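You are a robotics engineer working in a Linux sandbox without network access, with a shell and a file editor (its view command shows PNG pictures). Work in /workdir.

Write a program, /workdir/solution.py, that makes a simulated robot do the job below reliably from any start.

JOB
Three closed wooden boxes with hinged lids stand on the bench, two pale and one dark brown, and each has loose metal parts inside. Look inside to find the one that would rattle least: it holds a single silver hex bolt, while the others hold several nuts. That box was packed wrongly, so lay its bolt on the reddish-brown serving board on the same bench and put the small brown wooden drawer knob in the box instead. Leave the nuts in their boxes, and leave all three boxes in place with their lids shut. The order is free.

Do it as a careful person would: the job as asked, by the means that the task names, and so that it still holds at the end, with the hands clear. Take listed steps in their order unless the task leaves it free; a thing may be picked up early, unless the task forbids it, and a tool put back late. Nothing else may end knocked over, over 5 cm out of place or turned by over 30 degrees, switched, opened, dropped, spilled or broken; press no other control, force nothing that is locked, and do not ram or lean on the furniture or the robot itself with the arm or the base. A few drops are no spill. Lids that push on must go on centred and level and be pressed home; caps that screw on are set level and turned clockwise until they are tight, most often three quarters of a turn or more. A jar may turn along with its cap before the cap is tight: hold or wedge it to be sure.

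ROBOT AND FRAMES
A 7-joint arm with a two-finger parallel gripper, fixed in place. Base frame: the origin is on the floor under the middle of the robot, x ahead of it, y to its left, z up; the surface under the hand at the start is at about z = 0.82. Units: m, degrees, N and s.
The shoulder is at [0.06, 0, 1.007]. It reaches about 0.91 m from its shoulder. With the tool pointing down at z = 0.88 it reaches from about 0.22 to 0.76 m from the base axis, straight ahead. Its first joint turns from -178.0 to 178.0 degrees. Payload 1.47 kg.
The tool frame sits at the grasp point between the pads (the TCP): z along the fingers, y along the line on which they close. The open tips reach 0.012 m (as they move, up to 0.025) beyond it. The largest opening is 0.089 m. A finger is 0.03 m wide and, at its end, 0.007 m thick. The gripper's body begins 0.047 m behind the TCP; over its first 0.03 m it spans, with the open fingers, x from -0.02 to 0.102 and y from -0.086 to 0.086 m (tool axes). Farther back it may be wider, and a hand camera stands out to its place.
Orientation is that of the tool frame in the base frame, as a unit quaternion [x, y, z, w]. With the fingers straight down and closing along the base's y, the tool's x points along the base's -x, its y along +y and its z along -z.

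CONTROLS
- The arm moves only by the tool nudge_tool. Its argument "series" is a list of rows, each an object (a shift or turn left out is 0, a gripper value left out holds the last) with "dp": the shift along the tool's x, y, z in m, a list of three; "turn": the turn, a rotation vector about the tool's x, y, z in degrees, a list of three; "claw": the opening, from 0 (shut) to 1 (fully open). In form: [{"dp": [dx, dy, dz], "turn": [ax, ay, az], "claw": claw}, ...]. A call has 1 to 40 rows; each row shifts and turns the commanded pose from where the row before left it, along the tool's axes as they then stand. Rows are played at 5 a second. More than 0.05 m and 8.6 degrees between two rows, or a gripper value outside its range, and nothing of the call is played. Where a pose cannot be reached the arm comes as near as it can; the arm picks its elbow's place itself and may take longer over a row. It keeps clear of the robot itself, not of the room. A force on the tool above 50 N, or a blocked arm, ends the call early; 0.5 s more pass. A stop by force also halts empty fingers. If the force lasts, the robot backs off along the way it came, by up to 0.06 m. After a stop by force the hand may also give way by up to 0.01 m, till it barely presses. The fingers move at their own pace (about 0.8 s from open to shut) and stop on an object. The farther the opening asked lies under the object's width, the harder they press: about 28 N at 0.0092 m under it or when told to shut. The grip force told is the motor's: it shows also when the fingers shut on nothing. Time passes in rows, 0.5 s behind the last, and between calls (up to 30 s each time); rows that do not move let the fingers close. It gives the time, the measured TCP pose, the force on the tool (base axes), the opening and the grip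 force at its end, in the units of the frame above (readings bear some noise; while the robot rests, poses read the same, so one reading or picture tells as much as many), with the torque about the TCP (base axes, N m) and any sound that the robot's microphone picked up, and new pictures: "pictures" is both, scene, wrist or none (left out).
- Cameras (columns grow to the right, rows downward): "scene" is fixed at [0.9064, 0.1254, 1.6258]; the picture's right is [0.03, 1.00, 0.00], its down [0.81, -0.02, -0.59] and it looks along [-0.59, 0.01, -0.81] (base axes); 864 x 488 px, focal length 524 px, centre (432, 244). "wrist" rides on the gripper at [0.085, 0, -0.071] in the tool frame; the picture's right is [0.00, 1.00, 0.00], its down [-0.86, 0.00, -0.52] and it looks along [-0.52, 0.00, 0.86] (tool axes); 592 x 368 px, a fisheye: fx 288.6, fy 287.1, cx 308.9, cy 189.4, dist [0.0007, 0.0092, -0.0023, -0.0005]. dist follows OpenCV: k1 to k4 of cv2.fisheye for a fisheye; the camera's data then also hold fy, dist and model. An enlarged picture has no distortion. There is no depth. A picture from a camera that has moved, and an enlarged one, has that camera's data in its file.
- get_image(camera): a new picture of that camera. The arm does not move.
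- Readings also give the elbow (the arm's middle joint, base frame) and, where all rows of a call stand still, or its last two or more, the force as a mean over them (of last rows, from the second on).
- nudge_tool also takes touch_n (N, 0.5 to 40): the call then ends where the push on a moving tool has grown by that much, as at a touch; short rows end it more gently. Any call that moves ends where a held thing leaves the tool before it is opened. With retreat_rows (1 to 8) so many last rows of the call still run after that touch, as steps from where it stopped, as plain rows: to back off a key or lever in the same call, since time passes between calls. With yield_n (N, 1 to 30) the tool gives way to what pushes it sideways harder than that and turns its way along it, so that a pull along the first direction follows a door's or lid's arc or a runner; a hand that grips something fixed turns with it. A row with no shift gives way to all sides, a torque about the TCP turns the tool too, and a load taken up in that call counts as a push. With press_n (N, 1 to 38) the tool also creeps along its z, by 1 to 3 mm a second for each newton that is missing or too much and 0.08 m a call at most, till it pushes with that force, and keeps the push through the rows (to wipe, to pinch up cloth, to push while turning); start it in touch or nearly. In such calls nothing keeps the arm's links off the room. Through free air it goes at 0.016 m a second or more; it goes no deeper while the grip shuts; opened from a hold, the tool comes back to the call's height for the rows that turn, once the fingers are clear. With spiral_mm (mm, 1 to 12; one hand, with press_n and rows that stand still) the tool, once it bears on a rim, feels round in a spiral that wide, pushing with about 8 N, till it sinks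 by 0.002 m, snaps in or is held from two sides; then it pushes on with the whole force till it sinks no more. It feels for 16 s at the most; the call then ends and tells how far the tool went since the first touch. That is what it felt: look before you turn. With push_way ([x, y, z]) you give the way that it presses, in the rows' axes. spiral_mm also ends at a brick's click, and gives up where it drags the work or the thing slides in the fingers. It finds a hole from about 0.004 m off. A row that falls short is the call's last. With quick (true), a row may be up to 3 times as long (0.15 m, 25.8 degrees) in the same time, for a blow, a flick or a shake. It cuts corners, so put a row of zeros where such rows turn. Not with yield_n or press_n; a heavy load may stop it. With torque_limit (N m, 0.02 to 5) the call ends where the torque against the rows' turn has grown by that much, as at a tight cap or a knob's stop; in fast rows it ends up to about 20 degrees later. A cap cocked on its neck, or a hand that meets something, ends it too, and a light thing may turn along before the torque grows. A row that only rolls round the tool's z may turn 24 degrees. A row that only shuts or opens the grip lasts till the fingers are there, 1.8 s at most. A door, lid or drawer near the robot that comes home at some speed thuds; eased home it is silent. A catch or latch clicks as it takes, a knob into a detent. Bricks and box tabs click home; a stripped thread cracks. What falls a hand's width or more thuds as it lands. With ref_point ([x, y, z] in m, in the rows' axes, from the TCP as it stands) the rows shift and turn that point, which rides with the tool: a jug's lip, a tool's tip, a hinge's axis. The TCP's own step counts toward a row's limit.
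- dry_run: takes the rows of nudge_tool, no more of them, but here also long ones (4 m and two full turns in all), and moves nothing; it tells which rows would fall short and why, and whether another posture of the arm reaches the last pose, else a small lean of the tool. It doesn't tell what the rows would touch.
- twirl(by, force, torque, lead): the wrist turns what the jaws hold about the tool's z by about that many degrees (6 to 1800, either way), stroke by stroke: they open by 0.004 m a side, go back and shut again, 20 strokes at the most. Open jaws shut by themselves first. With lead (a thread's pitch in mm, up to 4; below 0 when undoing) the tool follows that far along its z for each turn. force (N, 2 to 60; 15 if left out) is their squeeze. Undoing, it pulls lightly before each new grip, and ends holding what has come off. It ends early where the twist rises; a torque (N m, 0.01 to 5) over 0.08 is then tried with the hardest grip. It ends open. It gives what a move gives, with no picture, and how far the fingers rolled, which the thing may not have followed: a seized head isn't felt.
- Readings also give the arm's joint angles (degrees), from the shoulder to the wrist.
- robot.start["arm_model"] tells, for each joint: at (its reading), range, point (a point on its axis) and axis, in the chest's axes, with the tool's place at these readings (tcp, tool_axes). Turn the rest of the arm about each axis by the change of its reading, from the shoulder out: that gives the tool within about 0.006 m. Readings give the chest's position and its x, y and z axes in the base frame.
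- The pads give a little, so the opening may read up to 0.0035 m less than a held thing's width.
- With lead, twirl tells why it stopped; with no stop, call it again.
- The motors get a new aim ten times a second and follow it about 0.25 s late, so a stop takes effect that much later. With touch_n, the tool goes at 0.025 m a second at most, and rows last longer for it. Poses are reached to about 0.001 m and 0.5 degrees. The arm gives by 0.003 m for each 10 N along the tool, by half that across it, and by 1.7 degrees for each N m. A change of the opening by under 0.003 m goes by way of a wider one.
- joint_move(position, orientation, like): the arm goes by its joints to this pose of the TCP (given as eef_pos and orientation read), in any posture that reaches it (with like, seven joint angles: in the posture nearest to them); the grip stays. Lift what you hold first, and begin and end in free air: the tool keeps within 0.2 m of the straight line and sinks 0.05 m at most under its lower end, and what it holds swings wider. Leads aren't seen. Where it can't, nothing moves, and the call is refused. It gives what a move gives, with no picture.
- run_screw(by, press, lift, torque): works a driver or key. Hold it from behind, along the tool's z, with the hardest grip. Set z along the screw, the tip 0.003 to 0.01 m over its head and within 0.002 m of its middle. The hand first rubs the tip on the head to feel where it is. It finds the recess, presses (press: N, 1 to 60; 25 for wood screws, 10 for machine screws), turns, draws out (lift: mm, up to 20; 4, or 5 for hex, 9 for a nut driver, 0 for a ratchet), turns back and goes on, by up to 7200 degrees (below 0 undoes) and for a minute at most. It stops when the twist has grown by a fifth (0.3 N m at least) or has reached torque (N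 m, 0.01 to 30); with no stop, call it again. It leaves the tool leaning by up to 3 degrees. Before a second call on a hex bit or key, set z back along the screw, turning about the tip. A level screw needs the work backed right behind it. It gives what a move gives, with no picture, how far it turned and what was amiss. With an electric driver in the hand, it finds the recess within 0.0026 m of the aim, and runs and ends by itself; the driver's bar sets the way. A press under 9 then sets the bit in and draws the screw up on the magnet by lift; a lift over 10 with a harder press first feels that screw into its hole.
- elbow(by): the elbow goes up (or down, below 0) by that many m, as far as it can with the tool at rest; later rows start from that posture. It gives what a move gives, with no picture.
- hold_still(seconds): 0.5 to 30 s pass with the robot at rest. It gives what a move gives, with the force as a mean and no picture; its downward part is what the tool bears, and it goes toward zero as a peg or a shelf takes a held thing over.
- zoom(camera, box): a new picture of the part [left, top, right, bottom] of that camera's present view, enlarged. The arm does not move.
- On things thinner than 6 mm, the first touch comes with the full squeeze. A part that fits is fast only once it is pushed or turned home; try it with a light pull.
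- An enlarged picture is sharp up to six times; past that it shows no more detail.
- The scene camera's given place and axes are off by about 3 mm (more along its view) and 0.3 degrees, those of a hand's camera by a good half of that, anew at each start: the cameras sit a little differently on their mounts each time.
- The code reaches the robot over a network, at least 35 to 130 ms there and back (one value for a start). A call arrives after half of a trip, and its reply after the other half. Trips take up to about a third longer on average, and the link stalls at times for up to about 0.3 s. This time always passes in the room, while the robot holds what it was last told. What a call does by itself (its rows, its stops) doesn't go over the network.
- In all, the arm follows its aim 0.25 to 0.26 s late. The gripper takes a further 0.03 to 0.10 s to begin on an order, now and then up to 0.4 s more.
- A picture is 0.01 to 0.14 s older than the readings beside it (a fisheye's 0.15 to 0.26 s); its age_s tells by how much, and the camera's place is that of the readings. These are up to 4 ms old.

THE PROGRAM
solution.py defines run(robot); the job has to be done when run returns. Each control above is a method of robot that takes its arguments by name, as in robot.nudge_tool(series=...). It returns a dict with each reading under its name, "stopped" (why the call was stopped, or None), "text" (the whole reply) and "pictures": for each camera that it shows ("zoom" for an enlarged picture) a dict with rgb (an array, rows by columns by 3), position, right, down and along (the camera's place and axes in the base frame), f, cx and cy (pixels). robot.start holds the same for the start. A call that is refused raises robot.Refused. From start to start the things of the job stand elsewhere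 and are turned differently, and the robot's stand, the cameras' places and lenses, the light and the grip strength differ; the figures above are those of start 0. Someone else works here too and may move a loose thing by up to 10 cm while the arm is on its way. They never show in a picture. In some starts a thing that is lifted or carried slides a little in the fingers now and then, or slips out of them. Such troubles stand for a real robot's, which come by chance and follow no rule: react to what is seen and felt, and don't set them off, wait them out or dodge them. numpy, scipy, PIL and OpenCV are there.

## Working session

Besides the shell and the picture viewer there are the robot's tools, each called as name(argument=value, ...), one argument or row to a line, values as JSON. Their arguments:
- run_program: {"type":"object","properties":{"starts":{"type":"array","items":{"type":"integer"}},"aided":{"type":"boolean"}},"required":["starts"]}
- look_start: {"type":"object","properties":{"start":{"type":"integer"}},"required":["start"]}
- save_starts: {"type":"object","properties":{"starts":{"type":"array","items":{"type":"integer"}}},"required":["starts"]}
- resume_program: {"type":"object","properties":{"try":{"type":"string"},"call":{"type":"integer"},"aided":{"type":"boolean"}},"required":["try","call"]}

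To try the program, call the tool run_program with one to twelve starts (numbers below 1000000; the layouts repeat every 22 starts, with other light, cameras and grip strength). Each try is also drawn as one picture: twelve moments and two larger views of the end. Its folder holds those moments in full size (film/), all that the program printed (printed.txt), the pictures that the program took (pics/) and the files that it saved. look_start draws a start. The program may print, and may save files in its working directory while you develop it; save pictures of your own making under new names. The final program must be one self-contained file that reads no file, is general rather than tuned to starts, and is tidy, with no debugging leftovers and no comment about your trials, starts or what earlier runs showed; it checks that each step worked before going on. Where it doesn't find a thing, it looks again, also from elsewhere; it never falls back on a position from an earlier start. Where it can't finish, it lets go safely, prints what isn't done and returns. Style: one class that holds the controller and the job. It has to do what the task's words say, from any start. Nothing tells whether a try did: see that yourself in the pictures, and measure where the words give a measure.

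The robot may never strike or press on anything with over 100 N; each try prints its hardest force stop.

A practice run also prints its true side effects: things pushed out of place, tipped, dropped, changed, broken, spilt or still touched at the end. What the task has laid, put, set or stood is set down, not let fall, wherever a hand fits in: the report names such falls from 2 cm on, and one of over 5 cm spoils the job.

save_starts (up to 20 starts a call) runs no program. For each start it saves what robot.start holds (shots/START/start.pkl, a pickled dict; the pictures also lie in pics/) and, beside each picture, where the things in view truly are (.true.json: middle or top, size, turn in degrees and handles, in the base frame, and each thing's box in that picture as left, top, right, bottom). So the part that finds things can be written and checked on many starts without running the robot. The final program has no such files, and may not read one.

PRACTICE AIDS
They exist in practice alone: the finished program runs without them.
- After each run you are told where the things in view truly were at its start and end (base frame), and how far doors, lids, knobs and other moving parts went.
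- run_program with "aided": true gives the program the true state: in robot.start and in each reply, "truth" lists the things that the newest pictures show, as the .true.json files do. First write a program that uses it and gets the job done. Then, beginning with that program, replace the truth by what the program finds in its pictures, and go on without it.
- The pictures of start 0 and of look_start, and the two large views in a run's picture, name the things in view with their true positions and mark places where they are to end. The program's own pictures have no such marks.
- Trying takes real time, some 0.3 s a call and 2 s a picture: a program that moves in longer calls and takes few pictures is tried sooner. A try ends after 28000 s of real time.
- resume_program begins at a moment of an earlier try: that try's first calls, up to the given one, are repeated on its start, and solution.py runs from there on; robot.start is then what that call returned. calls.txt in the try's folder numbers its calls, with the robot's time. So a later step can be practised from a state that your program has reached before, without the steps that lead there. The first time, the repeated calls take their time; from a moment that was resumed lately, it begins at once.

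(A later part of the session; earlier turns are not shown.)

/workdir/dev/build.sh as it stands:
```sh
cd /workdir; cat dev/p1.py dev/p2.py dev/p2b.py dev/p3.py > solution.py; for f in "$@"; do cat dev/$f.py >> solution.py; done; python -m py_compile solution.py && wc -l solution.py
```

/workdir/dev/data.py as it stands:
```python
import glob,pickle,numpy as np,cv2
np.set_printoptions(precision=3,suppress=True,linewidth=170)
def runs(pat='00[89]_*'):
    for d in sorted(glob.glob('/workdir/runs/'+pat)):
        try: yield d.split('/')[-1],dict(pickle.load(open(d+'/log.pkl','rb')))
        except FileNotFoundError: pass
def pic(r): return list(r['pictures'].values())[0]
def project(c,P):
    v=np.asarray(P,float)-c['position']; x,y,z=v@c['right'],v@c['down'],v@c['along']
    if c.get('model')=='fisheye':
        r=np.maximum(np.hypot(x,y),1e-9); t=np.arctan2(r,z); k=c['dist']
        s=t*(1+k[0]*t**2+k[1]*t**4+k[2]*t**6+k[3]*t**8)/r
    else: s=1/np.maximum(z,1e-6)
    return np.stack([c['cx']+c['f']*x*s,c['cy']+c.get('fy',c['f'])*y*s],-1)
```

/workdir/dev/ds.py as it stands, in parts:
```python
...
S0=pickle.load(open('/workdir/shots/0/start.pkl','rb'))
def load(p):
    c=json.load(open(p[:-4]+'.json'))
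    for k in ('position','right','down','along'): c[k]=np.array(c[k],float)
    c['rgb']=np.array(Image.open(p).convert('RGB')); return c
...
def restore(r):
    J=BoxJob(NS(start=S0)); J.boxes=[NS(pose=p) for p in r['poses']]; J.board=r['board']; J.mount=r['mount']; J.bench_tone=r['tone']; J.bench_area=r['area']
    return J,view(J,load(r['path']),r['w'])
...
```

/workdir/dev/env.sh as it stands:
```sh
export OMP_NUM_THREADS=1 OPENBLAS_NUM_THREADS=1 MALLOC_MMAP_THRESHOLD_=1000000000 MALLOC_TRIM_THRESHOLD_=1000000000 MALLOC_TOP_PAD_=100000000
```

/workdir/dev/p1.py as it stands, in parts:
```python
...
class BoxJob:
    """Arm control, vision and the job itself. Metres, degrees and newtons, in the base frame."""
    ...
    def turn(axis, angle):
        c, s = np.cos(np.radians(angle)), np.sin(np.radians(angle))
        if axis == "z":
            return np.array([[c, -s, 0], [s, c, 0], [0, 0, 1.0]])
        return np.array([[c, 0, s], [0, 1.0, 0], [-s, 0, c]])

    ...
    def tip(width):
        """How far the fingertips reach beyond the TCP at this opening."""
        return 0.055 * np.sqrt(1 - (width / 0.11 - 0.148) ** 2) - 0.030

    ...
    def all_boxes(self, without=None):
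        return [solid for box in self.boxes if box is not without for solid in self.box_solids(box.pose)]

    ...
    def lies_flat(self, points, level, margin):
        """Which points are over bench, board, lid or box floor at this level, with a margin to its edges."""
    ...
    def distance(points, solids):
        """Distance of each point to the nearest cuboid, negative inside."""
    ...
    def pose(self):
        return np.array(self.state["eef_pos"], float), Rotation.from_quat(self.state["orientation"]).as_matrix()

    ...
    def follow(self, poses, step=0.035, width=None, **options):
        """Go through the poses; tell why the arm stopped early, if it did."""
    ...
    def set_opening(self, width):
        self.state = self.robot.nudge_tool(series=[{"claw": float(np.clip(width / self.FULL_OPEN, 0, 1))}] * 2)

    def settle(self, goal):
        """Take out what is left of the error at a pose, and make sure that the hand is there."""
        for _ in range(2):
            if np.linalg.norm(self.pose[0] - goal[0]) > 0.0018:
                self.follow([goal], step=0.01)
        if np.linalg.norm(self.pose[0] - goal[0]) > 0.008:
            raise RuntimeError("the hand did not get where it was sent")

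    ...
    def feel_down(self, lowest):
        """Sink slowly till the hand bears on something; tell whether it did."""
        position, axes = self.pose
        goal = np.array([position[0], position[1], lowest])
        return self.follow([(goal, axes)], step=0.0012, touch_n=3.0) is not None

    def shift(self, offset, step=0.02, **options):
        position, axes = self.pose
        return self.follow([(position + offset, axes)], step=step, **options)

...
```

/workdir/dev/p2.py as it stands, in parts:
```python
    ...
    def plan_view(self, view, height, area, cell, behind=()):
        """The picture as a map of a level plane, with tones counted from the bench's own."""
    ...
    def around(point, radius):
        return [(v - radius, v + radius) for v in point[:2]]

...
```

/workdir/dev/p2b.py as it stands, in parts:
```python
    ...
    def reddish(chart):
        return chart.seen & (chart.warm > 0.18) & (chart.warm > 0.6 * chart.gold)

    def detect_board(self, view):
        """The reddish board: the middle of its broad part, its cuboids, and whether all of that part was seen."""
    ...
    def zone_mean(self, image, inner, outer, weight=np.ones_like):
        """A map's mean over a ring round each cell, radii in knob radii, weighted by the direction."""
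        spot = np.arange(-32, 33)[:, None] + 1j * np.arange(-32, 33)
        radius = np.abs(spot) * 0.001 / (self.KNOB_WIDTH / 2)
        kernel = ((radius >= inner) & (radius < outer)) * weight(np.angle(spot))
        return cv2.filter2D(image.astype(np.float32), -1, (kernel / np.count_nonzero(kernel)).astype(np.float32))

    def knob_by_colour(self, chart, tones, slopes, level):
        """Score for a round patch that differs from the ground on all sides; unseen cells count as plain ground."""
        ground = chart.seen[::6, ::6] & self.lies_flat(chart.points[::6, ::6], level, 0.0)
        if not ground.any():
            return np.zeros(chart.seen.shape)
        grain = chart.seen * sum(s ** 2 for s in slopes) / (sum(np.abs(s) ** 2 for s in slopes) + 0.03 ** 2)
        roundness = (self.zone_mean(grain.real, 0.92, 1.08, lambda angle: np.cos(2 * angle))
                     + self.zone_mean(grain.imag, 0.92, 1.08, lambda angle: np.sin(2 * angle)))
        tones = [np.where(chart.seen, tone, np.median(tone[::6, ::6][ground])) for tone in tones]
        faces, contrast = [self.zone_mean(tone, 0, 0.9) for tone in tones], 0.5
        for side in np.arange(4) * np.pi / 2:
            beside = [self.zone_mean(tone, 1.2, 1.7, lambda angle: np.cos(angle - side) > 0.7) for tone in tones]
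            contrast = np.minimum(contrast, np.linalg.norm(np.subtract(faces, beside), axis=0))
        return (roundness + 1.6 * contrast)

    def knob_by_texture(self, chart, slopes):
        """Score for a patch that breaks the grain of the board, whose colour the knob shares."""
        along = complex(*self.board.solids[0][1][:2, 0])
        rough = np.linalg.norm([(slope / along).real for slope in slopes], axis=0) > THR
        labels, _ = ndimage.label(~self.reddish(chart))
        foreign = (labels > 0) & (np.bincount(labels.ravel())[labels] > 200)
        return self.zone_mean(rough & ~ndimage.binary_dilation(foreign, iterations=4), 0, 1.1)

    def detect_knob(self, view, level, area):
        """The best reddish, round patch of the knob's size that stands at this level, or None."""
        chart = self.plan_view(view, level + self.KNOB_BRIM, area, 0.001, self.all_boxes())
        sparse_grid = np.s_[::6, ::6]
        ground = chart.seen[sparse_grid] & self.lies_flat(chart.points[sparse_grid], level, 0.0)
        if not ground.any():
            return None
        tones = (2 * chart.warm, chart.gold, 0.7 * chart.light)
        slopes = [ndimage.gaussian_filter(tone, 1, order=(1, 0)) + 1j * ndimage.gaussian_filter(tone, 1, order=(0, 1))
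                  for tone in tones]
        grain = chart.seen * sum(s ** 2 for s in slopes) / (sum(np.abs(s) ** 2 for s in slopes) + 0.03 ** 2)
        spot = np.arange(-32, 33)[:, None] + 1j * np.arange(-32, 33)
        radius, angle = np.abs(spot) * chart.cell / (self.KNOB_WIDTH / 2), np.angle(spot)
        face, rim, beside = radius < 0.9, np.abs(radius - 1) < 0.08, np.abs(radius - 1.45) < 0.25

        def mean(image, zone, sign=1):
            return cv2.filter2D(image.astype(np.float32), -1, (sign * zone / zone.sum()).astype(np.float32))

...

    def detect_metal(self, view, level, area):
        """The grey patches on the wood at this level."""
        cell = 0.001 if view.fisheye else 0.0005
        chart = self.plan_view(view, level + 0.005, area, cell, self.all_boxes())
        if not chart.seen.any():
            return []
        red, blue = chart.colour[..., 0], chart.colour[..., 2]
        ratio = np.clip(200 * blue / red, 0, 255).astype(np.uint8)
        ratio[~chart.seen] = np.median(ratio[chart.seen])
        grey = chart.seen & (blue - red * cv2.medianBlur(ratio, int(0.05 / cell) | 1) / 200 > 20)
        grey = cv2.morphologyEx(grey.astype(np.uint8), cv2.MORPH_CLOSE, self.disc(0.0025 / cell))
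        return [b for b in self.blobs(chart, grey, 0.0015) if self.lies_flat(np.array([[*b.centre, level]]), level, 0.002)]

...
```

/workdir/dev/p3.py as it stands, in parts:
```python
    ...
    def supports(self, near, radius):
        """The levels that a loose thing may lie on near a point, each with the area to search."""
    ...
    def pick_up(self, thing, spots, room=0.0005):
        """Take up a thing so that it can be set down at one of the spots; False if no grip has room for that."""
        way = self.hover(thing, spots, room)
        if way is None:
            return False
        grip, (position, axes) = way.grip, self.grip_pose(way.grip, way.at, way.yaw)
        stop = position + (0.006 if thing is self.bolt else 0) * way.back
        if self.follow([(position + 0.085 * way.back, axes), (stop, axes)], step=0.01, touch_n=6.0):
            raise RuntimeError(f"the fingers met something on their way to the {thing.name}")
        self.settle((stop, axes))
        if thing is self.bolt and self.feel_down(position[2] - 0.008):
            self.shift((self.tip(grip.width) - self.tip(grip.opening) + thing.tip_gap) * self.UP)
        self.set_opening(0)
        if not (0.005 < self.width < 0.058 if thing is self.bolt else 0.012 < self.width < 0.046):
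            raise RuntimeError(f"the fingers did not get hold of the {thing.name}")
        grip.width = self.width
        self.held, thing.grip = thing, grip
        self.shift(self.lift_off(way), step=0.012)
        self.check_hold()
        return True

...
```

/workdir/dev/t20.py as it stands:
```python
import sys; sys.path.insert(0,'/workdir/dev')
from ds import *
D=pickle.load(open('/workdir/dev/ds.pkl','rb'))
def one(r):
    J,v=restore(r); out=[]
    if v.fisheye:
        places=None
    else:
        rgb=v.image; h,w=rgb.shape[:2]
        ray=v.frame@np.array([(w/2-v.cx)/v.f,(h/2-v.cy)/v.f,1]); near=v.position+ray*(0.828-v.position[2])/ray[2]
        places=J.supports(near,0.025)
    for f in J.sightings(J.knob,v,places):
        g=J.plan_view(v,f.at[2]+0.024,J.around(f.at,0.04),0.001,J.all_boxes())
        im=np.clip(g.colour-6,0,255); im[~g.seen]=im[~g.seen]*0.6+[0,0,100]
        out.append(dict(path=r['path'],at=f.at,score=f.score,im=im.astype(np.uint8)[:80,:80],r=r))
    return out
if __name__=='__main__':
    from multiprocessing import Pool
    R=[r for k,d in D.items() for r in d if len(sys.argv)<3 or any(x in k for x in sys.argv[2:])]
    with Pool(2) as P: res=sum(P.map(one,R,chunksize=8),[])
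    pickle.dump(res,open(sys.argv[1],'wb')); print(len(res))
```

```bash
cd /workdir && cat dev/ds.py dev/off.py dev/tail.py dev/inject.py dev/t21.py; cat dev/plan.json; ls; ls -d */0* 2>/dev/null | tail -30
```

```text
# rebuild (picture, state) records from run folders
import sys,glob,json,pickle,re,os
sys.path.insert(0,'/workdir/dev')
from off import *
from PIL import Image
S0=pickle.load(open('/workdir/shots/0/start.pkl','rb'))
def load(p):
    c=json.load(open(p[:-4]+'.json'))
    for k in ('position','right','down','along'): c[k]=np.array(c[k],float)
    c['rgb']=np.array(Image.open(p).convert('RGB')); return c
def records(d):
    calls=[l.split() for l in open(d+'/calls.txt')]
    times=[float(c[1]) for c in calls if len(c)>3 and c[3] in('get_image','zoom')]
    pics=[p for p in sorted(glob.glob(d+'/pics/*.png')) if not os.path.basename(p).startswith('000')]
    assert len(times)==len(pics),(d,len(times),len(pics))
    tr=[l for l in open(d+'/trace.txt')]
    J=BoxJob(NS(start=S0))
    vs=[view(J,load(p)) for p in pics[:2]]
    J.study_bench(vs[0]); f=J.detect_boxes(vs)[:3]
    f.sort(key=lambda f:np.linalg.norm(f.pose[:2]))
    J.boxes=[NS(pose=x.pose) for x in f]
    ps=J.fit_boxes(vs+[view(J,load(pics[2]))],[b.pose for b in J.boxes],(0.006,0.005,0.004,0.003,0.002),calibrate=True)
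    for b,p in zip(J.boxes,ps): b.pose=p
    J.board=J.detect_board(vs[0]); out=[]
    for p,t in zip(pics,times):
        w=0.089; poses=[b.pose.copy() for b in J.boxes]
        for l in tr:
            if float(l.split()[0])>t+1.0: break
            m=re.search(r' w=([\d.]+)/',l)
            if m and float(l.split()[0])<=t: w=float(m[1])
            m=re.search(r"measure_box True \{'pose': (\[.*?\])",l)
            if m:
                q=np.array(eval(m[1])); poses[int(np.argmin([np.linalg.norm(q[:2]-x[:2]) for x in poses]))]=q
        out.append(dict(path=p,t=t,w=w,poses=poses,board=J.board,mount=J.mount,tone=J.bench_tone,area=J.bench_area))
    return out
def restore(r):
    J=BoxJob(NS(start=S0)); J.boxes=[NS(pose=p) for p in r['poses']]; J.board=r['board']; J.mount=r['mount']; J.bench_tone=r['tone']; J.bench_area=r['area']
    return J,view(J,load(r['path']),r['w'])
if __name__=='__main__':
    from multiprocessing import Pool
    old=pickle.load(open('/workdir/dev/ds.pkl','rb')) if os.path.exists('/workdir/dev/ds.pkl') else {}
    ds=[d for pat in sys.argv[1:] for d in sorted(glob.glob('/workdir/runs/'+pat+'*')) if d not in old]
    with Pool(3) as P: old.update(zip(ds,P.map(records,ds)))
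    pickle.dump(old,open('/workdir/dev/ds.pkl','wb')); print(len(old),sum(map(len,old.values())))
import sys; sys.path.insert(0,'/workdir/dev')
from data import *
from types import SimpleNamespace as NS
from scipy.spatial.transform import Rotation as Rot
import os
src=''.join(open(f'/workdir/dev/p{k}.py').read() for k in (1,2,'2b',3) if os.path.exists(f'/workdir/dev/p{k}.py'))
exec(compile(src,'sol','exec'))
CAMF=np.array([[0,1,0],[-0.8563,0,-0.5165],[-0.5165,0,0.8563]]).T
def view(J,c,w=0.089):
    if isinstance(c,dict) and 'pictures' in c: c=pic(c)
    R=np.array([c['right'],c['down'],c['along']]).T@CAMF.T
    return J.view_from(c,(c['position']-R@J.CAMERA,R),w)
def job(L): return BoxJob(NS(start=L['start']))
def truth(r,b):
    t=min([t for t in r['truth'] if t['name']=='hinged box lid'],key=lambda t:np.linalg.norm(np.array(t['pivot'][:2])-b[:2]-[0.056,0]))
    yaw=np.degrees(np.arctan2(-t['axis'][0],t['axis'][1])); return np.array([*(np.array(t['pivot'])-BoxJob.turn('z',yaw)@[0.056,0,0])[:2],yaw,t['now']])


# ---- dev tracing
import time, pickle
_T0 = time.time()
def _fmt(v):
    if isinstance(v, np.ndarray): return np.round(v, 4).tolist() if v.size < 10 else '..'
    if isinstance(v, (float, np.floating)): return round(float(v), 4)
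    if isinstance(v, Item): return {k: _fmt(x) for k, x in vars(v).items() if k in ('name', 'pose', 'at', 'angle', 'yaw', 'lean', 'width', 'opening', 'gap', 'score', 'whole', 'grip', 'foot')}
    if isinstance(v, (list, tuple)): return [_fmt(x) for x in v[:3]]
    return v
def _wrap(name):
    f = getattr(BoxJob, name)
    def g(self, *a, **k):
        r = f(self, *a, **k)
        s = self.state
        line = f"{s['t']:6.1f} {time.time()-_T0:5.0f} {name} "
        if name in ('follow', 'set_opening'):
            line += f"{k} -> {r} p={s['eef_pos']} F={s['ft_force']} w={s['width']}/{s['grasp_force']} J={np.round(s['joint angles']).astype(int).tolist()} {s.get('heard', '')}"
            if name == 'follow': line += f" err={np.round((self.pose[0]-list(a[0])[-1][0])*1000,1)}"
        elif name in ('spot', 'measure_box'): line += f"{r} {_fmt(a[0])}"
        elif name == 'route': line += 'None' if r is None else f'n={len(r)} top={max(p[2] for p, _ in r):.3f} ' + str([np.round(p, 2).tolist() for p, _ in r[::6]])
        else: line += str(_fmt(r))
        open('trace.txt', 'a').write(line + '\n')
        return r
    setattr(BoxJob, name, g)
for _n in ('follow', 'set_opening', 'spot', 'measure_box', 'choose_grip', 'carry_over', 'detect_board', 'detect_knob', 'detect_bolt', 'board_below', 'route'): _wrap(_n)
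_run = run
def run(robot):
    J = BoxJob(robot)
    try: J.run()
    finally:
        pickle.dump(dict(mount=J.mount, tone=J.bench_tone, area=J.bench_area), open('calib.pkl', 'wb'))
        print('t', J.state['t'], 'wall', round(time.time() - _T0))


# ---- dev: emulate drops by opening the fingers on the way
import json
_PLAN = json.load(open('/workdir/dev/plan.json'))
def run(robot):
    import os, zlib
    J = BoxJob(robot)
    key = zlib.crc32(robot.start['pictures']['wrist']['rgb'].tobytes())
    rng = np.random.default_rng(key + _PLAN.get('seed', 0))
    plan = {n: list(v) for n, v in _PLAN.get('drop', {}).items()}
    follow = J.follow
    def let_fall(t, a):
        J.state = robot.nudge_tool(series=[{'dp': (J.pose[1].T @ a / 2).tolist(), 'claw': min(1, (J.width + 0.016) / 0.089)}] * 2)
        print('dropped', t.name, np.round(J.pose[0], 3))
        J.set_opening(0)
        return 'dropped'
    def f(poses, step=0.035, width=None, **o):
        t = J.held
        if t is not None and step == 0.045 and plan.get(t.name):
            how = plan[t.name].pop(0)
            if how == 'board':
                c, ax, _ = J.board.solids[0]
                keep, plan[t.name] = plan[t.name], []
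                spot = c + ax @ [rng.choice([-0.045, 0.06]), rng.uniform(-0.025, 0.025), 0.008]
                J.carry_over([spot]); J.shift(rng.uniform(-0.025, 0.015) * J.UP)
                plan[t.name] = keep
                return let_fall(t, np.zeros(3))
            if how == 'box':
                p, R = J.pose
                follow([(p + [rng.uniform(-0.025, 0.01), rng.choice([-1, 1]) * rng.uniform(0.02, 0.04), 0.008], R @ J.turn('z', rng.uniform(-15, 15)))])
                return let_fall(t, np.zeros(3))
            track = [J.pose] + J.subdivide([J.pose] + list(poses), 0.01, 7.5)
            k = int(rng.uniform(*how) * (len(track) - 1))
            if k: follow(track[1:k + 1], step=step)
            return let_fall(t, track[min(k + 3, len(track) - 1)][0] - J.pose[0])
        return follow(poses, step, width, **o)
    J.follow = f
    if _PLAN.get('reverse'):
        fb = J.find_boxes
        def g():
            fb(); J.boxes.reverse()
        J.find_boxes = g
    J.run()
    print('t', J.state['t'], 'wall', round(time.time() - _T0))
import sys,pickle,numpy as np,cv2
res=sorted(pickle.load(open(sys.argv[1],'rb')),key=lambda c:c['score'])
lo,hi=float(sys.argv[2]),float(sys.argv[3])
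sel=[(i,c) for i,c in enumerate(res) if lo<=c['score']<hi][:176]
W=16; im=np.zeros((84*((len(sel)+W-1)//W),82*W,3),np.uint8)
for k,(i,c) in enumerate(sel):
    t=np.ascontiguousarray(c['im']); cv2.putText(t,f"{i} {c['score']:.2f}",(0,10),0,0.38,(0,255,255),1)
    cv2.putText(t,{0.82:'b',0.828:'F',0.836:'B',0.89:'L'}[round(c['at'][2],3)]+('z' if 'zoom' in c['path'] else ''),(0,77),0,0.38,(0,255,255),1)
    im[k//W*84:k//W*84+t.shape[0],k%W*82:k%W*82+t.shape[1]]=t
cv2.imwrite('/workdir/view/show.png',im[...,::-1]); print(len(sel),len(res))
{"drop": {"bolt": ["box"], "knob": ["board"]}}
__pycache__
dev
pics
runs
shots
solution.py
start0
view
runs/013_start7
runs/013_start8
runs/014_start45
runs/014_start46
runs/014_start48
runs/014_start53
runs/014_start54
runs/014_start58
runs/014_start59
runs/015_start60
runs/015_start61
runs/015_start62
runs/015_start63
runs/015_start64
runs/015_start65
runs/016_start0
runs/016_start11
runs/016_start13
runs/016_start21
runs/016_start3
runs/016_start45
runs/016_start59
runs/016_start6
runs/017_start0
runs/017_start11
runs/017_start12
runs/017_start21
runs/017_start59
runs/017_start63
shots/0
```

```bash
cd /workdir && . dev/env.sh && cat > dev/t25.py <<'E'
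import sys; sys.path.insert(0,'/workdir/dev')
from ds import *
D=pickle.load(open('/workdir/dev/ds.pkl','rb'))
K={'017_start11':(0.735,0.067),'017_start21':(0.626,0.047),'017_start59':(0.455,0.085)}
def one(k):
    R=D[k]; tr=open(k+'/trace.txt').read().split('\n'); out=[]
    tb=[float(l.split()[0]) for l in tr if 'detect_board' in l and 'True' in l][-1]
    r=min([r for r in R if 'wrist' in r['path']],key=lambda r:abs(r['t']-tb)); J,v=restore(r); board=J.detect_board(v)
    xy=K.get(k.split('/')[-1]); t0=[float(l.split()[0]) for l in tr if 'carry_over' in l][-1] if xy else 1e9
    for r in R:
        r['board']=board
        if r['t']>t0+120: break
        J,v=restore(r)
        if np.abs(board.at[:2]-v.position[:2]).max()>1.1*(v.position[2]-0.82)+0.05: continue
        pl=[a for l,a in J.supports(v.position,v.position[2]-0.82) if l==J.BOARD_TOP]
        if not pl: continue
        g=J.plan_view(v,0.86,pl[0],0.001,J.all_boxes())
        if not J.reddish(g).any(): continue
        pos=r['t']>t0
        vis=pos and J.plan_view(v,0.86,J.around(xy,0.02),0.002,J.all_boxes()).seen.mean()>0.9 and np.abs(np.array(xy)-v.position[:2]).max()<(v.position[2]-0.82)
        if pos and not vis: continue
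        bolt=None
        for l in tr:
            if l and float(l.split()[0])<=r['t']+1 and "spot True {'name': 'bolt'" in l: bolt=eval(l[l.index('{'):])
        out.append(dict(path=r['path'],pos=pos,xy=xy,g=vars(g),board=vars(board),bolt=bolt,eye=J.eye(v)[0],zoom=not v.fisheye))
    return out
if __name__=='__main__':
    from multiprocessing import Pool
    ks=[k for k in D if any(x in k for x in ('017_start11','017_start21','017_start59','013','014','015','016'))]
    with Pool(2) as P: res=sum(P.map(one,ks,chunksize=1),[])
    pickle.dump(res,open('/tmp/charts.pkl','wb')); print(len(res),sum(c['pos'] for c in res))
E
time python dev/t25.py; ls -la /tmp/charts.pkl; free -g
```

```text
               total        used        free      shared  buff/cache   available
Mem:               3           1           2           0           0           2
Swap:              0           0           0bash:  4622 Killed                     python dev/t25.py

real	3m31.812s
user	0m38.067s
sys	2m39.387s
ls: cannot access '/tmp/charts.pkl': No such file or directory
Process ForkPoolWorker-2:
Traceback (most recent call last):
BrokenPipeError: [Errno 32] Broken pipe

During handling of the above exception, another exception occurred:

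Traceback (most recent call last):
BrokenPipeError: [Errno 32] Broken pipe
```

```bash
cd /workdir && . dev/env.sh && mkdir -p /tmp/ch && python - <<'E'
s=open('dev/t25.py').read()
s=s.replace("g=vars(g),","g=dict(p0=g.points[0,0],warm=g.warm.astype(np.float16),gold=g.gold.astype(np.float16),light=g.light.astype(np.float16),seen=g.seen),")
s=s.replace("    return out\n","    pickle.dump(out,open('/tmp/ch/'+k.split('/')[-1]+'.pkl','wb')); return len(out)\n")
s=s[:s.index("    with Pool(2)")]+"    with Pool(2) as P: print(P.map(one,ks,chunksize=1))\n"
open('dev/t25.py','w').write(s)
E
pkill -f t25.py; time python dev/t25.py; du -sh /tmp/ch
```

```text
[15, 21, 21, 20, 22, 22, 21, 21, 17, 25, 21, 21, 21, 28, 113, 21, 23, 20, 21, 35, 39, 29, 28, 31, 28, 32, 73, 27, 33, 50]
535M	/tmp/ch
real	0m46.437s
user	0m34.742s
sys	0m38.961s
```

```bash
cd /workdir && . dev/env.sh && cat > dev/t26.py <<'E'
import sys; sys.path.insert(0,'/workdir/dev')
from ds import *
J=BoxJob(NS(start=S0))
def variants(g,c,board):
    tones=(2*g.warm,g.gold,0.7*g.light)
    sl=[ndimage.gaussian_filter(t,1,order=(1,0))+1j*ndimage.gaussian_filter(t,1,order=(0,1)) for t in tones]
    along=complex(*board.solids[0][1][:2,0])
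    rough=np.linalg.norm([(s/along).real for s in sl],axis=0)>0.02
    red=J.reddish(g); labels,_=ndimage.label(~red); size=np.bincount(labels.ravel())[labels]*(labels>0)
    base=ndimage.binary_dilation(size>200,iterations=4)
    out={'base':rough&~base}
    out['s60d6']=rough&~ndimage.binary_dilation(size>60,iterations=6)
    out['s100d5']=rough&~ndimage.binary_dilation(size>100,iterations=5)
    m=np.zeros_like(rough)
    if c['bolt'] and abs(c['bolt']['at'][2]-0.836)<1e-3:
        eye=c['eye']; gp=eye+(g.points-eye)*(eye[2]-0.841)/(eye[2]-0.86)
        m=J.distance(gp,[(np.array(c['bolt']['at'])+[0,0,0.005],J.turn('z',c['bolt']['angle']),np.array([0.025,0.005,0.005]))])<0.009
    out['bolt']=rough&~base&~m
    return out
def one(f):
    res=[]
    for c in pickle.load(open(f,'rb')):
        d=c['g']; sh=d['seen'].shape
        pts=np.zeros((*sh,3),np.float32)+d['p0']; pts[...,:2]+=np.moveaxis(np.indices(sh),0,-1)*0.001
        g=NS(points=pts,seen=d['seen'],**{k:d[k].astype(np.float32) for k in('warm','gold','light')}); board=NS(**c['board'])
        r={}
        for n,m in variants(g,c,board).items():
            sc=J.zone_mean(m,0,1.1); k=sc>0.08
            p,s=pts[k],sc[k]; s=s*(J.distance(p*[1,1,0]+[0,0,0.83],board.solids)<0.004)
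            r[n]=(s.max(),p[s.argmax()][:2]) if len(s) else (0,np.zeros(2))
        res.append(dict(path=c['path'],pos=c['pos'],xy=c['xy'],r=r,zoom=c['zoom']))
    return res
if __name__=='__main__':
    from multiprocessing import Pool
    with Pool(2) as P: res=sum(P.map(one,sorted(glob.glob('/tmp/ch/*.pkl')),chunksize=1),[])
    for n in res[0]['r']:
        for z in (0,1):
            v=np.array([c['r'][n][0] for c in res if not c['pos'] and c['zoom']==z]); print(n,'zoom' if z else 'wide','neg',len(v),np.round(np.percentile(v,[50,90,97,99]),2),np.round(np.sort(v)[-5:],2))
        print('  pos',' '.join(f"{'z'*c['zoom']}{c['r'][n][0]:.2f}/{1000*np.linalg.norm(c['r'][n][1]-c['xy']):.0f}" for c in res if c['pos']))
    for c in sorted((c for c in res if not c['pos']),key=lambda c:-c['r']['bolt'][0])[:6]: print(c['path'],c['r']['bolt'])
E
time python dev/t26.py
```

```text
base wide neg 572 [0.19 0.46 0.49 0.5 ] [0.5  0.5  0.5  0.5  0.84]
base zoom neg 285 [0.   0.28 0.34 0.36] [0.35 0.36 0.38 0.39 0.4 ]
  pos 0.68/2 z0.60/1 0.57/3 0.76/3 0.81/15 0.67/1 z0.62/1 0.48/17 0.73/4 0.49/5 z0.66/7 0.78/6 0.74/23 0.40/14 0.44/3 z0.69/7 0.39/14 0.73/25 0.86/18 0.79/4 z0.77/4 0.89/16 0.83/5 z0.81/4 0.83/9 0.82/4 z0.79/4 0.78/6 0.75/14 0.84/4 z0.80/4 0.82/3 z0.79/3 0.83/5 z0.79/4 0.87/18 0.49/10 0.83/5 z0.81/4 0.82/10 0.82/4 z0.78/3
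s60d6 wide neg 572 [0.16 0.4  0.43 0.44] [0.44 0.44 0.44 0.46 0.5 ]
s60d6 zoom neg 285 [0.   0.22 0.28 0.29] [0.29 0.29 0.3  0.3  0.32]
  pos 0.50/1 z0.46/7 0.57/3 0.34/13 0.79/16 0.54/4 z0.49/8 0.37/21 0.31/13 0.41/6 z0.61/7 0.75/7 0.58/10 0.31/14 0.38/23 z0.47/7 0.31/35 0.57/9 0.37/12 0.78/4 z0.77/4 0.42/12 0.82/4 z0.80/4 0.55/5 0.81/3 z0.79/3 0.77/8 0.75/14 0.83/4 z0.79/3 0.82/3 z0.78/2 0.82/4 z0.79/4 0.42/12 0.37/12 0.82/4 z0.81/3 0.58/4 0.81/3 z0.78/3
s100d5 wide neg 572 [0.17 0.43 0.47 0.47] [0.47 0.47 0.47 0.48 0.54]
s100d5 zoom neg 285 [0.   0.25 0.3  0.32] [0.31 0.32 0.34 0.34 0.36]
  pos 0.68/2 z0.60/1 0.57/3 0.62/13 0.80/16 0.67/1 z0.62/1 0.42/19 0.57/13 0.45/6 z0.64/7 0.76/6 0.62/7 0.36/14 0.41/3 z0.67/7 0.34/14 0.60/8 0.61/12 0.79/4 z0.77/4 0.48/11 0.83/4 z0.81/4 0.57/4 0.82/4 z0.79/3 0.78/7 0.75/14 0.84/4 z0.80/3 0.82/3 z0.79/3 0.83/4 z0.79/4 0.68/11 0.43/11 0.83/4 z0.81/4 0.60/4 0.82/4 z0.78/3
bolt wide neg 572 [0.17 0.32 0.35 0.42] [0.43 0.44 0.44 0.48 0.49]
bolt zoom neg 285 [0.   0.15 0.19 0.2 ] [0.19 0.2  0.2  0.24 0.27]
  pos 0.68/2 z0.60/1 0.57/3 0.76/3 0.81/15 0.67/1 z0.62/1 0.48/17 0.73/4 0.49/5 z0.66/7 0.78/6 0.74/23 0.40/14 0.44/3 z0.69/7 0.39/14 0.73/25 0.85/17 0.75/5 z0.73/5 0.89/16 0.80/4 z0.77/3 0.79/7 0.78/4 z0.74/2 0.72/8 0.74/16 0.81/3 z0.76/2 0.79/4 z0.74/2 0.80/4 z0.75/3 0.87/15 0.49/10 0.80/4 z0.77/2 0.78/7 0.78/4 z0.73/2
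/workdir/runs/014_start54/pics/044_wrist.png (np.float32(0.48659006), array([0.58, 0.05], dtype=float32))
/workdir/runs/014_start53/pics/049_wrist.png (np.float32(0.4796935), array([0.689, 0.079], dtype=float32))
/workdir/runs/013_start12/pics/045_wrist.png (np.float32(0.43908048), array([0.547, 0.112], dtype=float32))
/workdir/runs/013_start11/pics/050_wrist.png (np.float32(0.43678162), array([0.666, 0.108], dtype=float32))
/workdir/runs/013_start8/pics/059_wrist.png (np.float32(0.4329502), array([0.555, 0.128], dtype=float32))
/workdir/runs/014_start53/pics/144_wrist.png (np.float32(0.41532567), array([0.678, 0.054], dtype=float32))
real	0m57.384s
user	1m37.826s
sys	0m5.388s
```

```bash
cd /workdir && . dev/env.sh && python - <<'E'
s=open('dev/p2b.py').read()
a=s.index("    def knob_by_colour"); b=s.index("    def detect_metal")
new='''    def knob_by_colour(self, chart, tones, slopes, level):
        """Score for a round patch that differs from the ground on all sides; unseen cells count as plain ground."""
        ground = chart.seen[::6, ::6] & self.lies_flat(chart.points[::6, ::6], level, 0.0)
        if not ground.any():
            return np.zeros(chart.seen.shape)
        grain = chart.seen * sum(s ** 2 for s in slopes) / (sum(np.abs(s) ** 2 for s in slopes) + 0.03 ** 2)
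        roundness = (self.zone_mean(grain.real, 0.92, 1.08, lambda angle: np.cos(2 * angle))
                     + self.zone_mean(grain.imag, 0.92, 1.08, lambda angle: np.sin(2 * angle)))
        tones = [np.where(chart.seen, tone, np.median(tone[::6, ::6][ground])) for tone in tones]
        faces, contrast = [self.zone_mean(tone, 0, 0.9) for tone in tones], 0.5
        for side in np.arange(4) * np.pi / 2:
            beside = [self.zone_mean(tone, 1.2, 1.7, lambda angle: np.cos(angle - side) > 0.7) for tone in tones]
            contrast = np.minimum(contrast, np.linalg.norm(np.subtract(faces, beside), axis=0))
        score = roundness + 1.6 * contrast
        score[score > 0.9] *= self.lies_flat(chart.points[score > 0.9], level, 0.019 if level == self.BOARD_TOP else 0.01)
        return score

    def knob_by_texture(self, chart, slopes):
        """Score for a patch that breaks the grain of the board, whose colour the knob shares."""
        along = complex(*self.board.solids[0][1][:2, 0])
        rough = np.linalg.norm([(slope / along).real for slope in slopes], axis=0) > 0.02
        labels, _ = ndimage.label(~self.reddish(chart))
        foreign = (labels > 0) & (np.bincount(labels.ravel())[labels] > 100)
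        score = 2 * self.zone_mean(rough & ~ndimage.binary_dilation(foreign, iterations=5), 0, 1.1)
        score[score > 0.9] *= self.distance(chart.points[score > 0.9] - self.KNOB_BRIM * self.UP, self.board.solids) < 0.004
        return score

    def detect_knob(self, view, level, area):
        """The best reddish patch of the knob's size that stands at this level, or None."""
        chart = self.plan_view(view, level + self.KNOB_BRIM, area, 0.001, self.all_boxes())
        red = self.zone_mean(self.reddish(chart), 0, 0.9) > 0.6
        if not red.any():
            return None
        tones = (2 * chart.warm, chart.gold, 0.7 * chart.light)
        slopes = [ndimage.gaussian_filter(tone, 1, order=(1, 0)) + 1j * ndimage.gaussian_filter(tone, 1, order=(0, 1))
                  for tone in tones]
        score = red * self.knob_by_colour(chart, tones, slopes, level)
        if level == self.BOARD_TOP and score.max() < self.SURE:
            score = np.maximum(score, red * self.knob_by_texture(chart, slopes))
        if score.max() <= 0.9:
            return None
        return Item(at=np.array([*chart.points.reshape(-1, 3)[score.argmax(), :2], level]), angle=0.0, score=score.max())

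'''
open('dev/p2b.py','w').write(s[:a]+new+s[b:])
E
sh dev/build.sh; (time python dev/t20.py /tmp/k3.pkl 013_start8 014_start53 014_start54 015_start61 016_start6 017_start11 017_start21) 2>&1 | tail -5; python dev/t21.py /tmp/k3.pkl 0.9 3
```

```text
1370 solution.py
255

real	4m27.072s
user	7m51.399s
sys	0m4.777s
176 255
```

```bash
cd /workdir && . dev/env.sh && python dev/t21.py /tmp/k3.pkl 0.9 1.5
```

```text
176 255
```

View /workdir/view/show.png

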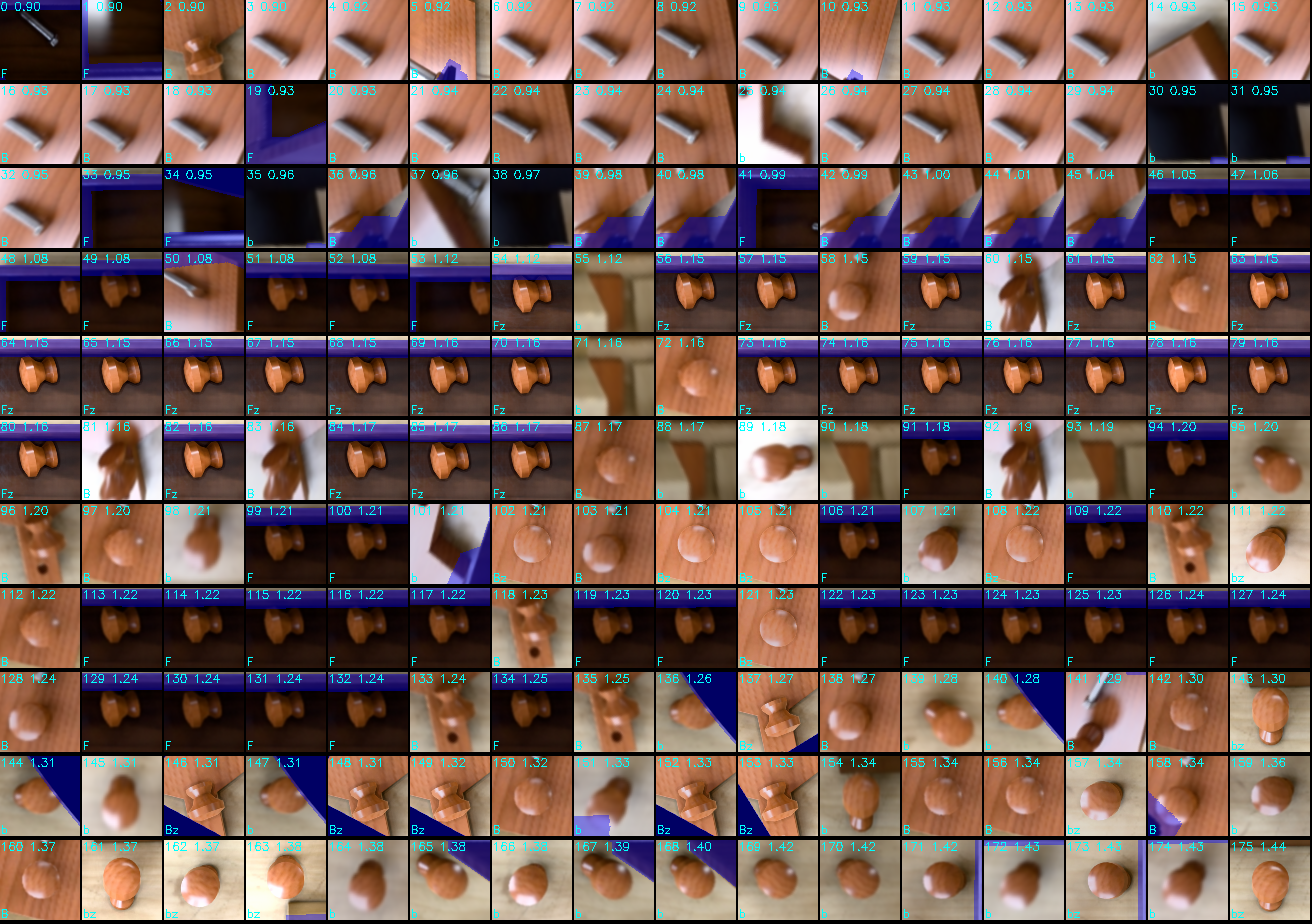

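```bash
cd /workdir && . dev/env.sh && python - <<'E'
s=open('dev/p3.py').read()
old=s[s.index("        if self.follow([(position + 0.085 * way.back"):s.index("        self.set_opening(0)\n        if not (0.005")]
new='''        touched = self.follow([(position + 0.085 * way.back, axes), (stop, axes)], step=0.01, touch_n=6.0)
        if not touched:
            self.settle((stop, axes))
            touched = thing is self.bolt and self.feel_down(position[2] - 0.008)
        elif np.linalg.norm(self.pose[0] - stop) > 0.014:
            raise RuntimeError(f"the fingers met something on their way to the {thing.name}")
        if touched:
            self.shift((self.tip(grip.width) - self.tip(grip.opening) + 0.001) * self.UP)
'''
open('dev/p3.py','w').write(s.replace(old,new))
E
echo '{"drop": {"knob": ["board"]}, "seed": 0}' > dev/plan.json; sh dev/build.sh tail inject
```

```text
1452 solution.py
```

run_program(
  starts=[11,21,59,0,12,63],
)

```text
start 11: the program ran to its end; ended at 226 s after 129 calls; force stops 0; side effects: none; picture: runs/018_start11/film.png
truly, at the start (base frame, m): hinged box lid middle [0.469, 0.27, 0.886], turned to -0.0 degrees (shut 0.0, open 100.0); serving board middle [0.66, 0.08, 0.828], turned 77.0 degrees; drawer knob middle [0.618, 0.281, 0.837], turned -60.0 degrees; serving board middle [0.583, -0.16, 0.828], turned -71.0 degrees; third bench vice jaw middle [0.346, -0.06, 0.788], slid to 0.006 (shut 0.0, open 0.06); third bench vice handle middle [0.298, -0.06, 0.78], turned to 540.0 degrees (shut 0.0, open 5400.0); offcut middle [0.46, -0.39, 0.838], turned -90.0 degrees; offcut middle [0.57, -0.39, 0.837], turned -90.0 degrees
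truly, at the end (base frame, m): hinged box lid middle [0.47, 0.273, 0.886], turned to -0.0 degrees (shut 0.0, open 100.0); hex bolt middle [0.681, 0.077, 0.841], turned -118.0 degrees; serving board middle [0.66, 0.08, 0.828], turned 77.0 degrees; hinged box middle [0.472, 0.273, 0.85], turned -90.0 degrees; hinged box lid middle [0.469, 0.49, 0.886], turned to -0.0 degrees (shut 0.0, open 100.0); hinged box middle [0.47, 0.49, 0.85], turned -90.0 degrees; hinged box lid middle [0.669, 0.44, 0.886], turned to -0.0 degrees (shut 0.0, open 100.0); hinged box middle [0.67, 0.44, 0.85], turned -90.0 degrees
truly, parts that move: hinged box lid turns from 0 (shut) to 100 (open) degrees: -0 at the start, -0 to -0 on the way, -0 at the end; third bench vice jaw slides from 0 (shut) to 60 (open) mm: 6 at the start, 6 to 6 on the way, 6 at the end; third bench vice handle turns from 0 (shut) to 5400 (open) degrees: 540 at the start, 540 to 540 on the way, 540 at the end; hinged box lid turns from 0 (shut) to 100 (open) degrees: -0 at the start, -0 to -0 on the way, -0 at the end; hinged box lid turns from 0 (shut) to 100 (open) degrees: -0 at the start, -0 to -0 on the way, -0 at the end; hinged box lid turns from 0 (shut) to 100 (open) degrees: -0 at the start, -0 to -0 on the way, -0 at the end; hinged box lid turns from 0 (shut) to 100 (open) degrees: 95.8 at the start, 95.8 to 95.9 on the way, 95.9 at the end; hinged box lid turns from 0 (shut) to 100 (open) degrees: -0 at the start, -0 to -0 on the way, -0 at the end
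dropped knob [0.732 0.07  0.898]
Trouble: the knob slipped out of the fingers
The job is done.
t 226.3 wall 344

start 21: the program ran to its end; ended at 177 s after 90 calls; force stops 0; side effects: none; picture: runs/018_start21/film.png
truly, at the start (base frame, m): hinged box lid middle [0.469, 0.22, 0.886], turned to -0.0 degrees (shut 0.0, open 100.0); serving board middle [0.573, 0.031, 0.828], turned -78.0 degrees; drawer knob middle [0.646, 0.153, 0.837], turned 43.0 degrees; third bench vice jaw middle [0.346, -0.11, 0.788], slid to 0.006 (shut 0.0, open 0.06)
truly, at the end (base frame, m): hinged box lid middle [0.47, 0.22, 0.886], turned to -0.0 degrees (shut 0.0, open 100.0); hex bolt middle [0.548, 0.028, 0.841], turned -118.0 degrees; serving board middle [0.573, 0.031, 0.828], turned -78.0 degrees; hinged box middle [0.471, 0.22, 0.85], turned -90.0 degrees; hinged box lid middle [0.469, 0.44, 0.886], turned to -0.0 degrees (shut 0.0, open 100.0); hinged box middle [0.47, 0.44, 0.85], turned -90.0 degrees; hinged box lid middle [0.669, 0.39, 0.886], turned to -0.0 degrees (shut 0.0, open 100.0); hinged box middle [0.67, 0.39, 0.85], turned -90.0 degrees
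truly, parts that move: hinged box lid turns from 0 (shut) to 100 (open) degrees: -0 at the start, -0 to -0 on the way, -0 at the end; third bench vice jaw slides from 0 (shut) to 60 (open) mm: 6 at the start, 6 to 6 on the way, 6 at the end; hinged box lid turns from 0 (shut) to 100 (open) degrees: -0 at the start, -0 to -0 on the way, -0 at the end; hinged box lid turns from 0 (shut) to 100 (open) degrees: -0 at the start, -0 to -0 on the way, -0 at the end; hinged box lid turns from 0 (shut) to 100 (open) degrees: -0 at the start, -0 to -0 on the way, -0 at the end; third bench vice handle turns from 0 (shut) to 5400 (open) degrees: 540 at the start, 540 to 540 on the way, 540 at the end; hinged box lid turns from 0 (shut) to 100 (open) degrees: 97.6 at the start, 97.6 to 97.7 on the way, 97.7 at the end; hinged box lid turns from 0 (shut) to 100 (open) degrees: 97.7 at the start, 97.7 to 97.7 on the way, 97.7 at the end
dropped knob [0.598 0.059 0.874]
Trouble: the arm was stopped on its way (dropped)
The job is done.
t 176.6 wall 336

start 59: the program ran to its end; ended at 162 s after 86 calls; force stops 0; side effects: none; picture: runs/018_start59/film.png
truly, at the start (base frame, m): hinged box lid middle [0.419, 0.32, 0.886], turned to -0.0 degrees (shut 0.0, open 100.0); serving board middle [0.445, 0.106, 0.828], turned -82.0 degrees; drawer knob middle [0.669, 0.343, 0.837], turned -90.0 degrees; serving board middle [0.533, -0.11, 0.828], turned -71.0 degrees; third bench vice jaw middle [0.296, -0.01, 0.788], slid to 0.006 (shut 0.0, open 0.06); third bench vice handle middle [0.248, -0.01, 0.78], turned to 540.0 degrees (shut 0.0, open 5400.0); hinged box middle [0.42, 0.32, 0.85], turned -90.0 degrees
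truly, at the end (base frame, m): hinged box lid middle [0.42, 0.32, 0.886], turned to -0.0 degrees (shut 0.0, open 100.0); hex bolt middle [0.42, 0.103, 0.841], turned -119.0 degrees; serving board middle [0.445, 0.106, 0.828], turned -82.0 degrees; hinged box middle [0.422, 0.32, 0.85], turned -89.0 degrees; hinged box lid middle [0.419, 0.54, 0.886], turned to -0.0 degrees (shut 0.0, open 100.0); hinged box lid middle [0.619, 0.49, 0.886], turned to -0.0 degrees (shut 0.0, open 100.0); hinged box middle [0.42, 0.54, 0.85], turned -90.0 degrees; third bench vice jaw middle [0.296, -0.01, 0.788], slid to 0.006 (shut 0.0, open 0.06)
truly, parts that move: hinged box lid turns from 0 (shut) to 100 (open) degrees: -0 at the start, -0 to 96.5 on the way, -0 at the end; third bench vice jaw slides from 0 (shut) to 60 (open) mm: 6 at the start, 6 to 6 on the way, 6 at the end; third bench vice handle turns from 0 (shut) to 5400 (open) degrees: 540 at the start, 540 to 540 on the way, 540 at the end; hinged box lid turns from 0 (shut) to 100 (open) degrees: -0 at the start, -0 to -0 on the way, -0 at the end; hinged box lid turns from 0 (shut) to 100 (open) degrees: -0 at the start, -0 to -0 on the way, -0 at the end; hinged box lid turns from 0 (shut) to 100 (open) degrees: -0 at the start, -0 to -0 on the way, -0 at the end; hinged box lid turns from 0 (shut) to 100 (open) degrees: 96.6 at the start, -0 to 96.6 on the way, -0 at the end
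dropped knob [0.375 0.106 0.886]
Trouble: the arm was stopped on its way (dropped)
The job is done.
t 162.4 wall 263

start 0: the program ran to its end; ended at 136 s after 84 calls; force stops 0; side effects: none; picture: runs/018_start0/film.png
truly, at the start (base frame, m): hinged box lid middle [0.469, 0.27, 0.886], turned to -0.0 degrees (shut 0.0, open 100.0); serving board middle [0.475, 0.051, 0.828], turned -105.0 degrees; drawer knob middle [0.668, 0.183, 0.837], turned -103.0 degrees; hinged box middle [0.47, 0.27, 0.85], turned -90.0 degrees; third bench vice jaw middle [0.346, -0.06, 0.788], slid to 0.006 (shut 0.0, open 0.06); third bench vice handle middle [0.298, -0.06, 0.78], turned to 540.0 degrees (shut 0.0, open 5400.0); serving board middle [0.583, -0.16, 0.828], turned -71.0 degrees
truly, at the end (base frame, m): hinged box lid middle [0.468, 0.269, 0.886], turned to -0.0 degrees (shut 0.0, open 100.0); hex bolt middle [0.451, 0.056, 0.841], turned -117.0 degrees; serving board middle [0.475, 0.051, 0.828], turned -105.0 degrees; hinged box middle [0.469, 0.269, 0.85], turned -91.0 degrees; hinged box lid middle [0.469, 0.49, 0.886], turned to -0.0 degrees (shut 0.0, open 100.0); hinged box middle [0.47, 0.49, 0.85], turned -90.0 degrees; hinged box lid middle [0.669, 0.44, 0.886], turned to -0.0 degrees (shut 0.0, open 100.0); hinged box middle [0.67, 0.44, 0.85], turned -90.0 degrees
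truly, parts that move: hinged box lid turns from 0 (shut) to 100 (open) degrees: -0 at the start, -0 to 97.3 on the way, -0 at the end; third bench vice jaw slides from 0 (shut) to 60 (open) mm: 6 at the start, 6 to 6 on the way, 6 at the end; third bench vice handle turns from 0 (shut) to 5400 (open) degrees: 540 at the start, 540 to 540 on the way, 540 at the end; hinged box lid turns from 0 (shut) to 100 (open) degrees: -0 at the start, -0 to -0 on the way, 0 at the end; hinged box lid turns from 0 (shut) to 100 (open) degrees: -0 at the start, -0 to -0 on the way, -0 at the end; hinged box lid turns from 0 (shut) to 100 (open) degrees: -0 at the start, -0 to -0 on the way, -0 at the end; hinged box lid turns from 0 (shut) to 100 (open) degrees: 97.3 at the start, 97.2 to 97.4 on the way, 97.4 at the end; hinged box lid turns from 0 (shut) to 100 (open) degrees: 97.4 at the start, 97.4 to 97.4 on the way, 97.4 at the end
dropped knob [0.491 0.052 0.878]
Trouble: the arm was stopped on its way (dropped)
The job is done.
t 136.2 wall 256

start 12: the program ran to its end; ended at 201 s after 109 calls; force stops 0; side effects: none; picture: runs/018_start12/film.png
truly, at the start (base frame, m): hinged box lid middle [0.419, 0.27, 0.886], turned to -0.0 degrees (shut 0.0, open 100.0); serving board middle [0.543, 0.081, 0.828], turned 92.0 degrees; drawer knob middle [0.555, 0.246, 0.837], turned -108.0 degrees; hinged box middle [0.42, 0.27, 0.85], turned -90.0 degrees; hinged box lid middle [0.419, 0.49, 0.886], turned to -0.0 degrees (shut 0.0, open 100.0); third bench vice jaw middle [0.296, -0.06, 0.788], slid to 0.006 (shut 0.0, open 0.06); hinged box lid middle [0.619, 0.44, 0.886], turned to -0.0 degrees (shut 0.0, open 100.0); hinged box middle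 [0.42, 0.49, 0.85], turned -90.0 degrees
truly, at the end (base frame, m): hinged box lid middle [0.419, 0.271, 0.886], turned to -0.0 degrees (shut 0.0, open 100.0); hex bolt middle [0.565, 0.085, 0.841], turned -119.0 degrees; serving board middle [0.543, 0.081, 0.828], turned 92.0 degrees; hinged box middle [0.42, 0.271, 0.85], turned -90.0 degrees; hinged box lid middle [0.419, 0.49, 0.886], turned to -0.0 degrees (shut 0.0, open 100.0); hinged box lid middle [0.619, 0.44, 0.886], turned to -0.0 degrees (shut 0.0, open 100.0); hinged box middle [0.42, 0.49, 0.85], turned -90.0 degrees; hinged box middle [0.62, 0.44, 0.85], turned -90.0 degrees
truly, parts that move: hinged box lid turns from 0 (shut) to 100 (open) degrees: -0 at the start, -0 to -0 on the way, -0 at the end; hinged box lid turns from 0 (shut) to 100 (open) degrees: -0 at the start, -0 to -0 on the way, -0 at the end; third bench vice jaw slides from 0 (shut) to 60 (open) mm: 6 at the start, 6 to 6 on the way, 6 at the end; hinged box lid turns from 0 (shut) to 100 (open) degrees: -0 at the start, -0 to -0 on the way, -0 at the end; third bench vice handle turns from 0 (shut) to 5400 (open) degrees: 540 at the start, 540 to 540 on the way, 540 at the end; hinged box lid turns from 0 (shut) to 100 (open) degrees: 96.9 at the start, 96.9 to 97.1 on the way, 97 at the end; hinged box lid turns from 0 (shut) to 100 (open) degrees: -0 at the start, -0 to -0 on the way, -0 at the end
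dropped knob [0.632 0.105 0.896]
Trouble: the knob slipped out of the fingers
The job is done.
t 201.2 wall 353

start 63: the program ran to its end; ended at 169 s after 90 calls; force stops 0; side effects: none; picture: runs/018_start63/film.png
truly, at the start (base frame, m): hinged box lid middle [0.469, 0.22, 0.886], turned to -0.0 degrees (shut 0.0, open 100.0); serving board middle [0.483, 0.026, 0.828], turned 98.0 degrees; drawer knob middle [0.69, 0.129, 0.837], turned 127.0 degrees
truly, at the end (base frame, m): hinged box lid middle [0.472, 0.22, 0.886], turned to -0.0 degrees (shut 0.0, open 100.0); hex bolt middle [0.507, 0.029, 0.841], turned -118.0 degrees; serving board middle [0.483, 0.026, 0.828], turned 98.0 degrees; hinged box middle [0.473, 0.22, 0.85], turned -90.0 degrees; hinged box lid middle [0.469, 0.44, 0.886], turned to -0.0 degrees (shut 0.0, open 100.0); hinged box middle [0.47, 0.44, 0.85], turned -90.0 degrees; hinged box lid middle [0.669, 0.39, 0.886], turned to -0.0 degrees (shut 0.0, open 100.0); hinged box middle [0.67, 0.39, 0.85], turned -90.0 degrees
truly, parts that move: hinged box lid turns from 0 (shut) to 100 (open) degrees: -0 at the start, -0 to -0 on the way, -0 at the end; hinged box lid turns from 0 (shut) to 100 (open) degrees: -0 at the start, -0 to -0 on the way, -0 at the end; hinged box lid turns from 0 (shut) to 100 (open) degrees: -0 at the start, -0 to -0 on the way, -0 at the end; hinged box lid turns from 0 (shut) to 100 (open) degrees: -0 at the start, -0 to -0 on the way, -0 at the end; third bench vice jaw slides from 0 (shut) to 60 (open) mm: 6 at the start, 6 to 6 on the way, 6 at the end; third bench vice handle turns from 0 (shut) to 5400 (open) degrees: 540 at the start, 540 to 540 on the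 way, 540 at the end; hinged box lid turns from 0 (shut) to 100 (open) degrees: 97.2 at the start, -0 to 97.3 on the way, -0 at the end
dropped knob [0.573 0.026 0.883]
Trouble: the arm was stopped on its way (dropped)
The job is done.
t 169.1 wall 320
```

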